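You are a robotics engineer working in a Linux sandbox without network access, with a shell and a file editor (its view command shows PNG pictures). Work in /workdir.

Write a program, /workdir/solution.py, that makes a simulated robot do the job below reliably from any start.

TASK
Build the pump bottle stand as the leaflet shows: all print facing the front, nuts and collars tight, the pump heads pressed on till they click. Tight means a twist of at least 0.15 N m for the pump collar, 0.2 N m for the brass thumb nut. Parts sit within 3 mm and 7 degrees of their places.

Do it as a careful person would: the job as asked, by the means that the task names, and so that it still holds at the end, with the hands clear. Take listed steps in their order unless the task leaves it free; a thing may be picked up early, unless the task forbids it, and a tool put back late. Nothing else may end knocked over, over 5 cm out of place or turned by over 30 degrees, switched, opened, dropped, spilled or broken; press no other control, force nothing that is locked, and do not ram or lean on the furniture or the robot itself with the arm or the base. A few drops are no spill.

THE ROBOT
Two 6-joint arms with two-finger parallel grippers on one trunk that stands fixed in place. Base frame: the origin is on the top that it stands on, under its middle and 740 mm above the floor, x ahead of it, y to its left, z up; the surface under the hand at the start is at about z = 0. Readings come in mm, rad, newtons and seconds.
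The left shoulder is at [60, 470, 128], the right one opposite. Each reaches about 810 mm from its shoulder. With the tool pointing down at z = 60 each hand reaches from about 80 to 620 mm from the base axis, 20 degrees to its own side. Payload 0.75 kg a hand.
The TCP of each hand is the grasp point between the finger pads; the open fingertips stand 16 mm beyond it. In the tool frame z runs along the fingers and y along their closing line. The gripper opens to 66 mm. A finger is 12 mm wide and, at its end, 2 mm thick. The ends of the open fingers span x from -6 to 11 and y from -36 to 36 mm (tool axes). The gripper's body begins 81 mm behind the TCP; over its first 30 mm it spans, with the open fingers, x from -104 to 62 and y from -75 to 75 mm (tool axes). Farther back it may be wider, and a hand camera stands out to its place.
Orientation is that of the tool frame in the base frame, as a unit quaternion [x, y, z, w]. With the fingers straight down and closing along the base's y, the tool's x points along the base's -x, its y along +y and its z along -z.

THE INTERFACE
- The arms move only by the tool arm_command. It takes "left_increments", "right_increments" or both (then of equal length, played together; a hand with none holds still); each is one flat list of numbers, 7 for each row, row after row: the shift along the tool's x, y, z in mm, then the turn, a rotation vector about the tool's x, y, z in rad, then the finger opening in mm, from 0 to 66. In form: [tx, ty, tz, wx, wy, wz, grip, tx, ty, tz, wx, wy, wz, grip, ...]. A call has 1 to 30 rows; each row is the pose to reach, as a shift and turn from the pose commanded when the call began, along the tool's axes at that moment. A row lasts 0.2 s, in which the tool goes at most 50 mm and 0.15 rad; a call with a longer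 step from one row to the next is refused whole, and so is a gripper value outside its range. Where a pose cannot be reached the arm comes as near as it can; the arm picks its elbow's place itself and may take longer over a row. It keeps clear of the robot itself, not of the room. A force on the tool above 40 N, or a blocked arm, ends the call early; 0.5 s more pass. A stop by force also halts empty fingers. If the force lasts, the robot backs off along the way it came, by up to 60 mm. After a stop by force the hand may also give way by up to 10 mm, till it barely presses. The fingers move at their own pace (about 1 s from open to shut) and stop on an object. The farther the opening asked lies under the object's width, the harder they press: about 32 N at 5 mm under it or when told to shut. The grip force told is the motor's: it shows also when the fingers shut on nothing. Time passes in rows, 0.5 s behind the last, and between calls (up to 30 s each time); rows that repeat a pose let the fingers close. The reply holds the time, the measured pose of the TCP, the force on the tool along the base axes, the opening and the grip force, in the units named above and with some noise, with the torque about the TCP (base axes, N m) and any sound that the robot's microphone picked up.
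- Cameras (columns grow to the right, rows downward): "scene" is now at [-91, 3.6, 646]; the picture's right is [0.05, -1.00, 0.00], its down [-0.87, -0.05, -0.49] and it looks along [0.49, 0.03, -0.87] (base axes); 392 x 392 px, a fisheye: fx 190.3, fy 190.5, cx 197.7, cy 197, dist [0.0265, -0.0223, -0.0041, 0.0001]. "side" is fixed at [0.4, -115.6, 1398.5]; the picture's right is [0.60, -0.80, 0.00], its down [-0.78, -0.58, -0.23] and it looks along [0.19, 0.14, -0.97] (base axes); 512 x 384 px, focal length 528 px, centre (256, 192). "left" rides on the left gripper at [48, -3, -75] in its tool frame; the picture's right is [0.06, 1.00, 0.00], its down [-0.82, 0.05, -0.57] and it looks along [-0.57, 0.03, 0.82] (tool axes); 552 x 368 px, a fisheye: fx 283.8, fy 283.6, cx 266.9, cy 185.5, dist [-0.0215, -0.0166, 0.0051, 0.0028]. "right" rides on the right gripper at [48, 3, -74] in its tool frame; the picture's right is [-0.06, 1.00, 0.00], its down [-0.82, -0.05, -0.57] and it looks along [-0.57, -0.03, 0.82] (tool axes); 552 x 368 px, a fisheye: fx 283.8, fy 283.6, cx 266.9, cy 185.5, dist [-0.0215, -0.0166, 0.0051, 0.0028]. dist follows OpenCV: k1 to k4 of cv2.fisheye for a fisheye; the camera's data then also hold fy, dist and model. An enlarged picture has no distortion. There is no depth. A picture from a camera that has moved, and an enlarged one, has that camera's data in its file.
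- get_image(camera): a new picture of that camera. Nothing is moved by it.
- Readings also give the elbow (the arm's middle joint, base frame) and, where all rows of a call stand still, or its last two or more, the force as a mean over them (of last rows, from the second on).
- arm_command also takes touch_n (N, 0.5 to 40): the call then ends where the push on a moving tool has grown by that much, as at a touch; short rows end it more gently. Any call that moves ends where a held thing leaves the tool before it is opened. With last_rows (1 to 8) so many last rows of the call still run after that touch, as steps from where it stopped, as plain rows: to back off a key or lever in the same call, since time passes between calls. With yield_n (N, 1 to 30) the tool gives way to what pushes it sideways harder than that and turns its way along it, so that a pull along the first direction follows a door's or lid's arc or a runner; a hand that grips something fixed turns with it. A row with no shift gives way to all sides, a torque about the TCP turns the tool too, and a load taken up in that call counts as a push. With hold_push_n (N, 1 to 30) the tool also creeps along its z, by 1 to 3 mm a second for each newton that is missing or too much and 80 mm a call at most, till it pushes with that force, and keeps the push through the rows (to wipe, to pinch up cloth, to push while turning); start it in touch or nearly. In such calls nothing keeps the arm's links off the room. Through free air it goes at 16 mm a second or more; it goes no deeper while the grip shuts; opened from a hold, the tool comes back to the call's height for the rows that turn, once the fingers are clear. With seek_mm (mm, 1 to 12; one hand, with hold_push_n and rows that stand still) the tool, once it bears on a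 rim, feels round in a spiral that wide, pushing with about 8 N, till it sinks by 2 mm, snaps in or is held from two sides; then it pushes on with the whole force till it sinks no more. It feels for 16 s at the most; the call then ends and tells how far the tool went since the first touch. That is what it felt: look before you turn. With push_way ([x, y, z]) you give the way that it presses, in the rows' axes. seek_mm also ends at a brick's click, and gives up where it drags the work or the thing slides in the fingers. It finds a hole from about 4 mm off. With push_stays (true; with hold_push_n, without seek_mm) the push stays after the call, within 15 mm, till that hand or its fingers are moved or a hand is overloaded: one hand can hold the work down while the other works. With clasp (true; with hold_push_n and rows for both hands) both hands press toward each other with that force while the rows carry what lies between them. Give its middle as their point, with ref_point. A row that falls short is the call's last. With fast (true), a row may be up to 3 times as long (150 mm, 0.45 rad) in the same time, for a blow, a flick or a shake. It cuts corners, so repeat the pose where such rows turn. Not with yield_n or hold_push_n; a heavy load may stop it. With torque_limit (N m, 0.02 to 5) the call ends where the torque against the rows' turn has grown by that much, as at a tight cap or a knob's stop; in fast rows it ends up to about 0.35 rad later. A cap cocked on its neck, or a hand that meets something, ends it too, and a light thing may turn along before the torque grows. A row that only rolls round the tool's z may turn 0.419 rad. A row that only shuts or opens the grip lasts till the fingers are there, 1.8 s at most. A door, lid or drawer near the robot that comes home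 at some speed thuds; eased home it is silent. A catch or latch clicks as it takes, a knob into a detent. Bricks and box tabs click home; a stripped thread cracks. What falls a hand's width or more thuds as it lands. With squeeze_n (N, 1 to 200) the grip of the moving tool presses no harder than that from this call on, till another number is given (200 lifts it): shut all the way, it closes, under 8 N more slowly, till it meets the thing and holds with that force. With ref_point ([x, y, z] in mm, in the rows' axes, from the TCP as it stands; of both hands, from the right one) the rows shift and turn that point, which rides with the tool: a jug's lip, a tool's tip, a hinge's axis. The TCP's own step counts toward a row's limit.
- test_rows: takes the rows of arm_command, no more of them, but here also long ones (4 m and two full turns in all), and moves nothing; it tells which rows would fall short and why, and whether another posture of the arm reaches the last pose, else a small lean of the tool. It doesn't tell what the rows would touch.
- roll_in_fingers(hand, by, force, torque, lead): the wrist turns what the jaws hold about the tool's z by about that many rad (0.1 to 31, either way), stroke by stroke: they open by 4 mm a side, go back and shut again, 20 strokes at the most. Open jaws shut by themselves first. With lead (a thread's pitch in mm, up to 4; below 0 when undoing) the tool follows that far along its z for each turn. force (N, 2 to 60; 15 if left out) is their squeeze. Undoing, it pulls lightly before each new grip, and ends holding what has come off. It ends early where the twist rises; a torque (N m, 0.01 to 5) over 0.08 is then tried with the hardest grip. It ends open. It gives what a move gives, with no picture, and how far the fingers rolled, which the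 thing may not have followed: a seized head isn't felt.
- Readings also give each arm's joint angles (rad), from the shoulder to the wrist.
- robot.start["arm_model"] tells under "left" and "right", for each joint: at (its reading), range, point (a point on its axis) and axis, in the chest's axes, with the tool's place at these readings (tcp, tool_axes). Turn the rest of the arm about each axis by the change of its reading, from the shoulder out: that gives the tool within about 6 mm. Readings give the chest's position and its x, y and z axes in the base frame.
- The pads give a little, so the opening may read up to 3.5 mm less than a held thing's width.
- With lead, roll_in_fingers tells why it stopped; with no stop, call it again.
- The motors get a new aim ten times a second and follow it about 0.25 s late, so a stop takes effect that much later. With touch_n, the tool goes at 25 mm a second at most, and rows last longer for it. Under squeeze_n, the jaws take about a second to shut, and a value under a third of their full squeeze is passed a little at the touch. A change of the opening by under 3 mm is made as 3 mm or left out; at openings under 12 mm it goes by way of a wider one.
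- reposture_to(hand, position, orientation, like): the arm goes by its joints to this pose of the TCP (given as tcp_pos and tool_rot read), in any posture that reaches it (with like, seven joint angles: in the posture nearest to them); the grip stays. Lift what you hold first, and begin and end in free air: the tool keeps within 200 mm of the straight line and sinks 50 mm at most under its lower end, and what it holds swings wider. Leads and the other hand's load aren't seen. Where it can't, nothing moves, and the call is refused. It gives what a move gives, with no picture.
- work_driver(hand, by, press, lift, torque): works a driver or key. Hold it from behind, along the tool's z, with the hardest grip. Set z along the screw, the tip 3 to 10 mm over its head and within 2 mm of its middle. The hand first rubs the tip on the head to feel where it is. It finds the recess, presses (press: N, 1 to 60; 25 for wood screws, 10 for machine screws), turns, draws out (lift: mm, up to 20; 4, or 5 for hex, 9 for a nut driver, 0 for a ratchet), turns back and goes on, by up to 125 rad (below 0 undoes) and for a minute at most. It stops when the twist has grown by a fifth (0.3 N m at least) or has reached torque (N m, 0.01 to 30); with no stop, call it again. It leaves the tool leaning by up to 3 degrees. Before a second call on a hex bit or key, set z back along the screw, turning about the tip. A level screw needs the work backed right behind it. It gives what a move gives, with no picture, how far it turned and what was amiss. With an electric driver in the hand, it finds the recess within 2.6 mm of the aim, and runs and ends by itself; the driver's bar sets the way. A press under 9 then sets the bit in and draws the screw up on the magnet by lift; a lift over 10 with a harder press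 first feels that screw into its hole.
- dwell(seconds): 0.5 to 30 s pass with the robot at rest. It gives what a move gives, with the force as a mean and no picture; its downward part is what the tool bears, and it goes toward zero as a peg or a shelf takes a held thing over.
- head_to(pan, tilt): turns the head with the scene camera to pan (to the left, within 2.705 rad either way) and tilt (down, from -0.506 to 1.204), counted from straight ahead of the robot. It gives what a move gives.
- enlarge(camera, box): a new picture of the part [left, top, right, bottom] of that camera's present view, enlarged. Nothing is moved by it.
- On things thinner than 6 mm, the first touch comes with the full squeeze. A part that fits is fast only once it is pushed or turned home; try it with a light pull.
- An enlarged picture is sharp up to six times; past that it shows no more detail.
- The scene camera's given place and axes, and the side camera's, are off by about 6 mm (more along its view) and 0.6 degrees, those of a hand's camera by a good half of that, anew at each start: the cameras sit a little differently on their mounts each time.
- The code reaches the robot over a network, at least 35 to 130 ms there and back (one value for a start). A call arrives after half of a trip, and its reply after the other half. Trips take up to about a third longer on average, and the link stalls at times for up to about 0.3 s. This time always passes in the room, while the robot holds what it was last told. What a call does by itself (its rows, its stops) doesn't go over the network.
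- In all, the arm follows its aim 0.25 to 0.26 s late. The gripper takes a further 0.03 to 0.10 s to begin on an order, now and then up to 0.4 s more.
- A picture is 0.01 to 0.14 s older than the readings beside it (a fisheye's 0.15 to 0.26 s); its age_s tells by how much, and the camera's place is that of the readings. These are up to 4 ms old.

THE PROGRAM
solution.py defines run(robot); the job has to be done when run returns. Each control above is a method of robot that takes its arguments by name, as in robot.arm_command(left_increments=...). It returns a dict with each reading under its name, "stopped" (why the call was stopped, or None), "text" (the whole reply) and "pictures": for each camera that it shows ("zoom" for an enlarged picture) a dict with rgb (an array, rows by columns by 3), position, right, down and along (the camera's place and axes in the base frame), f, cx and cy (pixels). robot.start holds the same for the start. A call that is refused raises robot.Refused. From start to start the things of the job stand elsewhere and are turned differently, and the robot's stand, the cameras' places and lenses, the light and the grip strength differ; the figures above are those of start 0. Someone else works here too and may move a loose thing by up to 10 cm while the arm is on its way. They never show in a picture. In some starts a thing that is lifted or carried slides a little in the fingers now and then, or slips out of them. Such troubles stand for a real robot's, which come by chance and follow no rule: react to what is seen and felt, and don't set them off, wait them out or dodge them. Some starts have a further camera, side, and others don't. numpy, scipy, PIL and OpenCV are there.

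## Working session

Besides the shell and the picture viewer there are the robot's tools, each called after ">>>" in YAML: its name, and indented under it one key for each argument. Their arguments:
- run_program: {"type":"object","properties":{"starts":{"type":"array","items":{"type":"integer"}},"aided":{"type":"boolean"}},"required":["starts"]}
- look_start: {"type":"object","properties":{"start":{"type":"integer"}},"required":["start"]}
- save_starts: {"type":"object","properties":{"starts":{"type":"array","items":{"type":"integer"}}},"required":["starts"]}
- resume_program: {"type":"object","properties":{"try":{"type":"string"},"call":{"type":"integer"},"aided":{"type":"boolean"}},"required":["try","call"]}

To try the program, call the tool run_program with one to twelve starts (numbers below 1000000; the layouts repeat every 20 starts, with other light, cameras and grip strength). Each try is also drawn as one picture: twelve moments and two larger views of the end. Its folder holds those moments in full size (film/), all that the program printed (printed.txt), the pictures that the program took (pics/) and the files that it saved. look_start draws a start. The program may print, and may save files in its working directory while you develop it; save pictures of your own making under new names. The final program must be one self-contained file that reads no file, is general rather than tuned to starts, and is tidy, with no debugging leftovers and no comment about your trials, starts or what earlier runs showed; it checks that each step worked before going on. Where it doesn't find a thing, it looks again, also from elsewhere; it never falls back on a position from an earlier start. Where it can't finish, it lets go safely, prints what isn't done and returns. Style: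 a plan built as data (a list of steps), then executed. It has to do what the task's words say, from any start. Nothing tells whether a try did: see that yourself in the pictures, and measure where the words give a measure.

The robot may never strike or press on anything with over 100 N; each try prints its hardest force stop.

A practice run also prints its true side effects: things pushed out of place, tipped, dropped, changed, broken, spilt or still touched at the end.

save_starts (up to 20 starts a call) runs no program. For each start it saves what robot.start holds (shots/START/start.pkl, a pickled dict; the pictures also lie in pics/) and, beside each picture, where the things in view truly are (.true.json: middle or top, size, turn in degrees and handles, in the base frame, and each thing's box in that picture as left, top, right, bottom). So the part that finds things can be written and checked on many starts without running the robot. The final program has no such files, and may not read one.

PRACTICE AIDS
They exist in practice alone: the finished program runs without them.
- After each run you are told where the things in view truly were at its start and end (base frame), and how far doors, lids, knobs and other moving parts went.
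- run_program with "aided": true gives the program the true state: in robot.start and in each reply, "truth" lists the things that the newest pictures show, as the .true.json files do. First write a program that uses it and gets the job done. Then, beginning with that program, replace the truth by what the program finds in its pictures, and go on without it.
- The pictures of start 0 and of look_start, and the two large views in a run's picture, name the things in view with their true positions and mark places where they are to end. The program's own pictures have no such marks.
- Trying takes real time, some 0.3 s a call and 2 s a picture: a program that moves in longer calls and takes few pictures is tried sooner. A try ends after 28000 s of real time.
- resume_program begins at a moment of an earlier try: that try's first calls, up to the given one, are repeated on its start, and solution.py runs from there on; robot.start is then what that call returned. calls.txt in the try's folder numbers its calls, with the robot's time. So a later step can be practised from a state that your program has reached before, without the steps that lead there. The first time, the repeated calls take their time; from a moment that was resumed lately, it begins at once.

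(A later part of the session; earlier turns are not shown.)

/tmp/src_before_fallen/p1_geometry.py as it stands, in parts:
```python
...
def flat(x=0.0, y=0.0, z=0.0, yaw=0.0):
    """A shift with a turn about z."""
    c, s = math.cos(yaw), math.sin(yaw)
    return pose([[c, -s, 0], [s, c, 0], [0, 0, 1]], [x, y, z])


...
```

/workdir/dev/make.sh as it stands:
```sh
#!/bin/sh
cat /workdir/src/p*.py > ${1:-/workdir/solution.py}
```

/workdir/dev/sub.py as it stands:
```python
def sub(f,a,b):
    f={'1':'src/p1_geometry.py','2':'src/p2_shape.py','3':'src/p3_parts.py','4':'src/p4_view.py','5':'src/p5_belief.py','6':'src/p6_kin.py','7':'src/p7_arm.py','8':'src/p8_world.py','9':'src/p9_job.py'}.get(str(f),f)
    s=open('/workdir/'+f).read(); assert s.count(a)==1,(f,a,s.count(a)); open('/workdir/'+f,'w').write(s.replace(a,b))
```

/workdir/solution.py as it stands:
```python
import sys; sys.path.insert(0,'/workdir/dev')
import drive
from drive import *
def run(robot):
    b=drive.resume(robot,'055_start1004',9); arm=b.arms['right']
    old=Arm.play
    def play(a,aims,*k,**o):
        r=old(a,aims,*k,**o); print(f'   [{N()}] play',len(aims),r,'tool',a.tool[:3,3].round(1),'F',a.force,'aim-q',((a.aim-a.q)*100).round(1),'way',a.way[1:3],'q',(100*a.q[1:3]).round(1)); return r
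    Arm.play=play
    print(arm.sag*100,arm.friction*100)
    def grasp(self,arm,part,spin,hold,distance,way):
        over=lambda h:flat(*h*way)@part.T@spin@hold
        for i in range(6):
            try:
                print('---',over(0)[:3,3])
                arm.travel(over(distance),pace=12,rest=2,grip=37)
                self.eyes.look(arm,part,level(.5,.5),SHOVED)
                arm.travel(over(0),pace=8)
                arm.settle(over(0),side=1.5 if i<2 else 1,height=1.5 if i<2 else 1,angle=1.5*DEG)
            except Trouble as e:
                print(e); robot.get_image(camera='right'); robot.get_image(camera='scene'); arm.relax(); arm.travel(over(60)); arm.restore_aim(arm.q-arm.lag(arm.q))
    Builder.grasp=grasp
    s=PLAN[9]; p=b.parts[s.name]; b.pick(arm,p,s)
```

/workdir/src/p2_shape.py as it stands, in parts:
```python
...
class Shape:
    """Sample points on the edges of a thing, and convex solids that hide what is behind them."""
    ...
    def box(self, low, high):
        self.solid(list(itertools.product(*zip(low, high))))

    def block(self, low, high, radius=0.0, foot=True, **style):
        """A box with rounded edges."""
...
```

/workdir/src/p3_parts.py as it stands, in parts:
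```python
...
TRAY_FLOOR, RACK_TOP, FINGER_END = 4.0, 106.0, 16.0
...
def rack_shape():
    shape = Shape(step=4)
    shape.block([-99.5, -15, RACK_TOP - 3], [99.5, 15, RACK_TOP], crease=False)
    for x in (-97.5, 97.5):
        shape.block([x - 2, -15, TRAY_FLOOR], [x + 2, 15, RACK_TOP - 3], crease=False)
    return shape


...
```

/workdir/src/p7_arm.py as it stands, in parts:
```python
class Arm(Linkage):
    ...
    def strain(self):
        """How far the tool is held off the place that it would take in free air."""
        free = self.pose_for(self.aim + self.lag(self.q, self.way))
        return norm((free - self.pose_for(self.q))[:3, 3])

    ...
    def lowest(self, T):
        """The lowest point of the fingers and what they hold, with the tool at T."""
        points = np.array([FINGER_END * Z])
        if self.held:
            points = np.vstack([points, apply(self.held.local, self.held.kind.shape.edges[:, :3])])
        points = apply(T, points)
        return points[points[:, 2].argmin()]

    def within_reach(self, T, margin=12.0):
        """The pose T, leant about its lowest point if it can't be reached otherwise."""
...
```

```bash
cd /workdir; PYTHONPATH=dev python3 - <<'E'
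from sub import sub
sub(3,'''def rack_shape():
    shape = Shape(step=4)
''','''def rack_shape():
    """The pumps' rack, with the rim of its tray, which may reach out to either side."""
    shape = Shape(step=4)
''')
sub(3,'''        shape.block([x - 2, -15, TRAY_FLOOR], [x + 2, 15, RACK_TOP - 3], crease=False)
''','''        shape.block([x - 2, -15, TRAY_FLOOR], [x + 2, 15, RACK_TOP - 3], crease=False)
    for side in (1, -1):
        shape.box([-125, side * 221, 0], [125, side * 230, 14])
        shape.box([side * 116, -230, 0], [side * 125, 230, 14])
''')
sub(7,'''            if self.strain() > 16:
''','''            if self.strain() > 16 or self.force[2] > 22:
''')
sub(7,'''        return self.within_reach(flat(z=max(0, height - self.lowest(T)[2])) @ T)''',
'''        return self.within_reach(flat(z=max(0, height - self.lowest(T)[2])) @ T, 30)''')
E
grep -n "raised(" src/p9*; grep -h "wrist_force\|force" runs/057*/log.txt | head -20; ls runs | tail -5
```

```text
109:            arm.travel(arm.raised(arm.tool, height), pace=15)
110:        above = arm.raised(T, height)
266:            self.cruise(arm, arm.raised(T, part.points[:, 2].max() + 25 + rise), grip=66, rest=2)
476:        arm.travel(arm.raised(arm.tool, height), pace=15)
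477:        arm.travel(arm.raised(T, height), **options)
567:                arm.travel(arm.raised(arm.tool, arm.lowest(above)[2]), aside, pace=8, rest=2)
640:        arm.travel(arm.raised(arm.tool, part.points[:, 2].max() + 8), pace=8, rest=2)
711:            arm.travel(arm.raised(arm.tool, part.points[:, 2].max() + 12), pace=10)
723:            arm.travel(arm.raised(T, part.points[:, 2].max() + 5), T, pace=8)
   [421] ! stops so far: 1, the hardest at 40 N | stopped in row 1 (right hand): the force on the tool passed its limit at 40 N (the readings are from after the stop); the commanded pose is now the measured one
   [430] ! stops so far: 2, the hardest at 40 N | stopped in row 1 (right hand): the force on the tool passed its limit at 40 N (the readings are from after the stop); the commanded pose is now the measured one
   [456] ! stops so far: 3, the hardest at 42 N | stopped in row 1 (right hand): the force on the tool passed its limit at 42 N (the readings are from after the stop); the commanded pose is now the measured one
055_start1002
055_start1004
055_start1005
056_start1004
057_start1004
```

```bash
cd /workdir; ls runs/054_start1000 | head; head -c 1500 runs/054_start1000/calls.txt; echo; sed -n 1,60p dev/drive.py
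```

```text
calls.txt
film
film.png
pics
printed.txt
solution.py
1 1.3 s head_to
2 1.3 s get_image
3 3.7 s reposture_to
4 6.2 s reposture_to
5 6.2 s enlarge
6 6.3 s enlarge
7 6.3 s enlarge
8 41.9 s arm_command
9 41.9 s get_image
10 42.2 s get_image
11 47.0 s arm_command
12 47.0 s get_image
13 50.7 s arm_command
14 50.8 s enlarge
15 55.0 s arm_command
16 55.0 s get_image
17 60.2 s arm_command
18 60.2 s get_image
19 66.2 s arm_command
20 66.2 s enlarge
21 72.1 s arm_command
22 72.2 s get_image
23 72.4 s get_image
24 77.0 s arm_command
25 77.0 s get_image
26 80.8 s arm_command
27 80.8 s get_image
28 85.0 s arm_command
29 85.0 s get_image
30 86.2 s arm_command
31 91.1 s arm_command
32 91.2 s enlarge
33 97.6 s arm_command
34 97.6 s enlarge
35 103.5 s arm_command
36 103.5 s get_image
37 106.5 s arm_command
38 107.3 s arm_command
39 108.8 s arm_command
40 110.2 s arm_command
41 111.1 s arm_command
42 112.5 s arm_command
43 115.0 s arm_command
44 115.0 s enlarge
45 115.7 s test_rows
46 119.7 s arm_command
47 119.7 s enlarge
48 121.9 s arm_command
49 122.0 s enlarge
50 123.2 s arm_command
51 124.5 s arm_command
52 125.3 s arm_command
53 127.1 s arm_command
54 128.7 s arm_command
55 128.7 s enlarge
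56 131.8 s arm_command
57 137.7 s arm_command
58 137.8 s enlarge
59 138.0 s enlarge
60 140.1 s arm_command
61 140.1 s enlarge
62 140.3 s enlarge
63 141.3 s arm_command
64 147.6 s arm_command
65 148.6 s arm_command
66 149.7 s arm_command
67 151.2 s arm_command
68 151.3 s enlarge
69 151.9 s test_rows
70 151.9 s test_rows
71 154.3 s arm_command
72 159.2 s ar
"""dev driver: runs the plan with logging, overlays and checkpoints"""
import sys; sys.path.insert(0,'/workdir/dev')
import lib,io,traceback,json
from lib import *
class Robo:
    def __init__(s,robot,n=0): s._r=robot; s.start=robot.start; s.Refused=robot.Refused; s.n=n; s.t=0; s.truth=[]
    def __getattr__(s,name):
        def f(**k):
            r=getattr(s._r,name)(**k); s.n+=1; s.t=r.get('time_s',s.t)
            if r.get('truth'): s.truth=r['truth']
            txt=r['text']
            if r.get('stopped') or name in('roll_in_fingers',) or 'click' in txt.lower() or 'thud' in txt.lower() or 'out of reach' in txt or 'sound' in txt.lower() or 'hear' in txt.lower():
                keep=[l for l in txt.split('\n') if not l.startswith(('left_','right_','chest','head ','time_s'))]
                print(f'   [{s.n}] !',' | '.join(l for l in keep if 'joints allow' not in l)[:300])
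            return r
        return f
T0=time.time()
STATE=dict(robot=None,fits=[],k=0)
_match=Eyes.match; _measure=Eyes.measure; _settle=Arm.settle; _grip=Arm.set_grip
def match(self,view,shape,nominal,keys,screens,*a):
    before=nominal(); fit=_match(self,view,shape,nominal,keys,screens,*a); STATE['fits'].append((view,shape,screens,fit,before)); return fit
def measure(self,view,thing,*doubts):
    STATE['fits']=[]; ok=_measure(self,view,thing,*doubts); F=[f for f in STATE['fits'] if f[3]]; n=STATE['robot'].n
    if not F: return ok
    view,shape,screens,fit,before=([f for f in F if f[3].mean is self.belief.mean] or [max(F,key=lambda f:f[3].share)])[0]
    d=inv(before)@fit.seen
    if view.arm or not ok or STATE.get('all'):
        print(f'   [{n}] see {thing.name}{" (held)" if isinstance(thing.parent,Arm) else ""}: {"ok" if ok else "FAIL"} {"/".join("%.2f"%f[3].share for f in F)} s{fit.surprise:.1f} d={d[:3,3].round(1)} {(untwist(d)[3:]/DEG).round(1)}')
        os.makedirs('ov',exist_ok=True); STATE['k']+=1
        cv2.imwrite(f'ov/{n:04d}_{STATE["k"]:03d}.jpg',draw(view,shape,fit.seen,screens),[cv2.IMWRITE_JPEG_QUALITY,90])
    return ok
def settle(self,T,point=(0,0,0),*a,**k):
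    n=STATE['robot'].n; m0=apply(T,point)-apply(self.tool,point); r=_settle(self,T,point,*a,**k); m=apply(T,point)-apply(self.tool,point)
    print(f'   [{n}] settle {r} {STATE["robot"].n-n} calls miss {m0.round(1)} -> {m.round(1)} {norm(untwist(inv(T)@self.tool)[3:])/DEG:.1f}deg strain {self.strain():.1f}'); return r
def set_grip(self,o,**k):
    r=_grip(self,o,**k); print(f'   [{STATE["robot"].n}] grip {o:.0f} -> {self.opening:.1f} force {self.reply[self.name+"_grip_force"]}'); return r
Eyes.match=match; Eyes.measure=measure; Arm.settle=settle; Arm.set_grip=set_grip
def named():
    d={k:v for k,v in vars(lib).items() if isinstance(v,Kind)}; d['PLAN']=PLAN; return d
class P(pickle.Pickler):
    def persistent_id(s,o):
        if isinstance(o,Robo): return 'robot'
        if isinstance(o,Kind) or o is PLAN: return [k for k,v in named().items() if v is o][0]
class U(pickle.Unpickler):
    def persistent_load(s,i): return STATE['robot'] if i=='robot' else named()[i]
def checkpoint(b,i):
    os.makedirs('ck',exist_ok=True)
    for v in b.eyes.lenses.values(): v._maps={}
    with open(f'ck/{i}.pkl','wb') as f: P(f).dump((b,b.robot.n))

def hook(cls,name):
    def deco(f):
        old=getattr(cls,name); setattr(cls,name,lambda self,*a,**k:f(old,self,*a,**k))
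    return deco
def N(): return STATE['robot'].n
def truth(word='',near=None,r=40):
    return '; '.join(f"{t['name']} {t['centre']} y{t.get('yaw')} t{t.get('tilt')}" for t in STATE['robot'].truth if word in t['name'] and (near is None or norm(np.array(t['centre'][:2])-near[:2])<r))
def word(step): return {PUMP_BODY:'pump body',PUMP_COLLAR:'collar',PUMP_HEAD:'head'}.get(step.kind,step.name)
@hook(Builder,'carry_out')
def _(old,b,s):
```

```bash
cd /workdir; tail -60 runs/057*/log.txt | cut -c1-220
```

```text
[ 0.05  2.47  0.35 -0.01  0.09  0.09] [0.3  1.82 0.48 0.31 0.26 0.34]
   [413] play 2 True tool [351.4 -39.  171.7] F [-14.8 -21.   -8.1] aim-q [ 0.  -0.4 -1.7 -0.   0.8 -0.1] way [ 1. -1.] q [61.1 85.3]
   [414] play 18 True tool [ 224.8 -304.9   83.4] F [0.2 0.3 6.6] aim-q [ 0.3 -0.1  0.4 -0.  -0.4  0.8] way [1. 1.] q [-29.7 239.5]
   [415] see right thumb nut: ok 0.97 s2.2 d=[ 3.   0.9 -0.4] [ 0.   0.1 -0.1]
--- [ 238.74 -291.18   26.87]
   [416] play 6 True tool [ 237.6 -291.5   50.1] F [-7.1 -5.3  1.9] aim-q [-0.2  0.2 -1.4 -0.1 -0.2 -0.1] way [ 1. -1.] q [-16.  239.3]
   [417] see right thumb nut: ok 0.98 s1.0 d=[-0.5 -0.1  0. ] [-0.1 -0.   0. ]
   [418] play 4 True tool [ 238.8 -291.5   30.1] F [ 0.5 -0.1 19.9] aim-q [ 0.1  0.9  0.2 -0.6 -1.1  0.6] way [1. 1.] q [-10.8 242.2]
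   [419] play 1 True tool [ 238.8 -291.3   30.2] F [-3.5 -5.9 25.9] aim-q [ 0.2  1.8  0.3 -0.4 -1.5  0.6] way [1. 1.] q [-10.8 242.2]
   [420] play 1 True tool [ 238.8 -291.2   30.1] F [-5.8 -8.6 32.2] aim-q [ 0.2  2.7  0.2 -0.3 -1.7  0.5] way [1. 1.] q [-10.8 242.4]
   [421] ! stops so far: 1, the hardest at 40 N | stopped in row 1 (right hand): the force on the tool passed its limit at 40 N (the readings are from after the stop); the commanded pose is now the measured one
   [421] play 1 False tool [ 238.8 -291.    30.3] F [-0.7 -2.6  5.8] aim-q [-0.  -1.3 -0.4  0.  -0.1 -0.1] way [0. 0.] q [-10.8 242.3]
the right arm was stopped while lining up
   [422] play 2 True tool [ 238.8 -291.    30.4] F [ 0.2 -2.3  3. ] aim-q [-0.  -1.3 -0.4  0.  -0.1 -0.1] way [0. 0.] q [-10.9 242.3]
   [423] play 4 True tool [ 237.2 -293.4   82.8] F [ 0.   0.6 -9.7] aim-q [ 0.3 -2.8 -2.1  0.   1.1  0.7] way [-1. -1.] q [-23.1 233.4]
--- [ 238.34 -291.06   26.9 ]
   [425] play 5 True tool [ 238.4 -291.6   50.7] F [ 0.3 -0.2  5.5] aim-q [ 0.5  0.5 -0.2 -0.1 -0.1  0.7] way [1. 1.] q [-16.3 239.3]
   [426] see right thumb nut: ok 0.98 s0.9 d=[ 0.2 -0.2  0.1] [-0.1 -0.   0. ]
   [427] play 4 True tool [ 237.9 -290.4   30.4] F [-3.1 -4.3 17.4] aim-q [ 0.   1.   0.3 -0.3 -1.2  0.9] way [1. 1.] q [-10.8 242.1]
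   [428] play 1 True tool [ 237.9 -290.3   30.3] F [-2.6 -3.7 25.5] aim-q [-0.1  1.9  0.4 -0.6 -1.7  1.1] way [1. 1.] q [-10.7 242.1]
   [429] play 1 True tool [ 238.  -290.2   30.2] F [-7.2 -4.9 34.7] aim-q [-0.3  2.8  0.4 -0.7 -2.   1.3] way [1. 1.] q [-10.8 242.2]
   [430] ! stops so far: 2, the hardest at 40 N | stopped in row 1 (right hand): the force on the tool passed its limit at 40 N (the readings are from after the stop); the commanded pose is now the measured one
   [430] play 1 False tool [ 238.2 -290.2   30.4] F [-0.4 -0.3  4.4] aim-q [-0.  -1.3 -0.4  0.  -0.1 -0.1] way [0. 0.] q [-10.8 242.2]
the right arm was stopped while lining up
   [431] play 2 True tool [ 238.2 -290.2   30.5] F [-1.6 -0.9  2.4] aim-q [-0.  -1.2 -0.4  0.  -0.2 -0.1] way [0. 0.] q [-10.8 242.1]
   [432] play 4 True tool [ 238.5 -293.2   84.2] F [-0.2  0.1 -8.7] aim-q [ 0.3 -3.  -1.4  0.1  0.5  0.4] way [-1. -1.] q [-22.9 232.7]
--- [ 238.49 -291.24   26.93]
   [434] play 5 True tool [ 238.7 -291.    50.7] F [1.5 0.3 6.2] aim-q [-0.3  0.4 -0.1  0.7 -0.  -0.7] way [1. 1.] q [-16.1 239.1]
   [435] see right thumb nut: ok 0.98 s1.7 d=[0.4 0.7 0.2] [-0. -0.  0.]
   [436] play 4 True tool [ 239.4 -289.8   30.1] F [ 0.1 -0.6 21. ] aim-q [-0.   0.9  0.4  0.3 -1.   0.2] way [1. 1.] q [-10.3 241.7]
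   [437] play 1 True tool [ 239.7 -289.6   26.6] F [ 1.  -1.5 11.6] aim-q [ 0.1  0.7 -0.   0.1  0.4  0.2] way [1. 1.] q [ -9.5 242.3]
   [438] play 1 True tool [ 239.8 -289.6   26.5] F [-1.3 -4.   8.6] aim-q [ 0.2  0.9 -0.2 -0.1  1.3  0.2] way [1. 1.] q [ -9.5 242.3]
   [439] play 1 True tool [ 239.7 -289.8   26.5] F [-0.2 -4.1  8.8] aim-q [ 0.1  0.9 -0.3  0.2  1.8 -0.9] way [1. 1.] q [ -9.3 242.2]
   [440] play 1 True tool [ 239.1 -290.4   26.6] F [-2.1 -1.2  5.2] aim-q [ 0.3  0.7  0.  -0.1  1.3 -0.3] way [1. 1.] q [ -9.1 241.8]
   [436] settle True 4 calls miss [-0.7 -0.8 -3.1] -> [-0.4 -0.2  0.4] 0.1deg strain 4.4
--- [ 238.7  -290.57   26.95]
   [441] play 4 True tool [ 238.2 -292.2   48. ] F [-0.6  0.8 -9.4] aim-q [ 0.5 -2.8 -1.4  0.   0.4  1.1] way [-1. -1.] q [-15. 239.]
   [442] see right thumb nut: ok 0.23/0.98 s0.8 d=[-3.3 -3.   0.1] [-0.  0.  0.]
   [443] play 4 True tool [ 237.2 -293.7   28.1] F [2.  0.6 7.3] aim-q [ 0.7  0.   0.5 -0.1 -0.8  0.4] way [1. 1.] q [-10.7 243.1]
   [444] play 1 True tool [ 236.5 -293.4   27. ] F [3.5 1.3 7.9] aim-q [ 0.7 -0.   0.4  0.1 -0.3 -0. ] way [1. 1.] q [-10.6 243.4]
   [445] play 1 True tool [ 236.5 -293.4   26.7] F [5.2 1.7 8.8] aim-q [ 0.8 -0.2  0.5  0.2 -0.1 -0.1] way [1. 1.] q [-10.5 243.3]
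   [446] play 1 True tool [ 236.5 -293.4   26.5] F [ 8.4  5.3 10.1] aim-q [ 1.  -0.2  0.4  0.2  0.4  0. ] way [1. 1.] q [-10.6 243.5]
   [443] settle True 3 calls miss [-1.8  0.2 -1.1] -> [-1.1 -0.2  0.4] 0.3deg strain 3.9
--- [ 235.38 -293.55   26.98]
   [447] play 4 True tool [ 235.4 -295.3   48.1] F [  0.3  -0.3 -11.1] aim-q [ 0.5 -2.7 -1.5  0.   0.7  0.6] way [-1. -1.] q [-16.5 240.6]
   [448] see right thumb nut: ok 0.99 s5.2 d=[-2.2 -1.9 -0.1] [-0.1  0.   0. ]
   [449] play 4 True tool [ 235.1 -295.4   28.4] F [2.7 0.1 6.6] aim-q [ 0.5  0.3  0.4  0.3 -0.7  0.7] way [1. 1.] q [-11.8 244.1]
   [450] play 1 True tool [ 234.2 -294.7   27.4] F [ 0.8 -1.1  9.4] aim-q [ 0.2  0.4  0.3  0.6 -0.3 -0.5] way [1. 1.] q [-11.5 244.3]
   [449] settle True 1 calls miss [-1.7  0.2 -1.4] -> [-0.8 -0.5 -0.4] 0.5deg strain 2.2
--- [ 233.42 -295.22   26.99]
   [451] play 4 True tool [ 232.  -296.4   49. ] F [-0.4  0.4 -9.1] aim-q [ 0.  -2.3 -1.6  0.5  0.4 -0.3] way [-1. -1.] q [-17.7 241.5]
   [452] see right thumb nut: ok 0.98 s5.8 d=[-2.5 -1.9  0.1] [-0.  0. -0.]
   [453] play 4 True tool [ 231.2 -296.8   29.9] F [ 0.5  0.1 23.4] aim-q [ 0.8  1.   0.4 -0.6 -1.3  2. ] way [1. 1.] q [-13.3 245.1]
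   [454] play 1 True tool [ 231.2 -296.8   29.8] F [-2.6 -4.7 27.3] aim-q [ 1.1  1.7  0.5 -1.2 -1.7  3. ] way [1. 1.] q [-13.3 245.2]
   [455] play 1 True tool [ 231.1 -296.6   29.8] F [-3.5 -8.6 36.4] aim-q [ 0.8  2.4  0.6 -1.  -2.2  2.8] way [1. 1.] q [-13.3 245.1]
   [456] ! stops so far: 3, the hardest at 42 N | stopped in row 1 (right hand): the force on the tool passed its limit at 42 N (the readings are from after the stop); the commanded pose is now the measured one
   [456] play 1 False tool [ 231.1 -296.3   30.2] F [-0.8 -2.1  5.6] aim-q [-0.  -1.2 -0.5  0.  -0.1 -0.1] way [0. 0.] q [-13.5 245.2]
the right arm was stopped while lining up
   [457] play 2 True tool [ 231.2 -296.3   30.3] F [-0.6 -0.8  3.8] aim-q [ 0.  -1.1 -0.4  0.  -0.2 -0. ] way [0. 0.] q [-13.5 245.2]
   [458] play 4 True tool [ 230.7 -298.3   84.9] F [ 0.1  1.7 -9.9] aim-q [-0.2 -3.2 -1.2  0.6  0.1 -0.3] way [-1. -1.] q [-25.8 235.1]
```

```bash
cd /workdir; dev/make.sh; awk 'length>100' solution.py; python3 -c "import solution; print(len(solution.PLAN))"; wc -l solution.py; cp solution.py /tmp/sol_v2.py
```

```text
19
2058 solution.py
```

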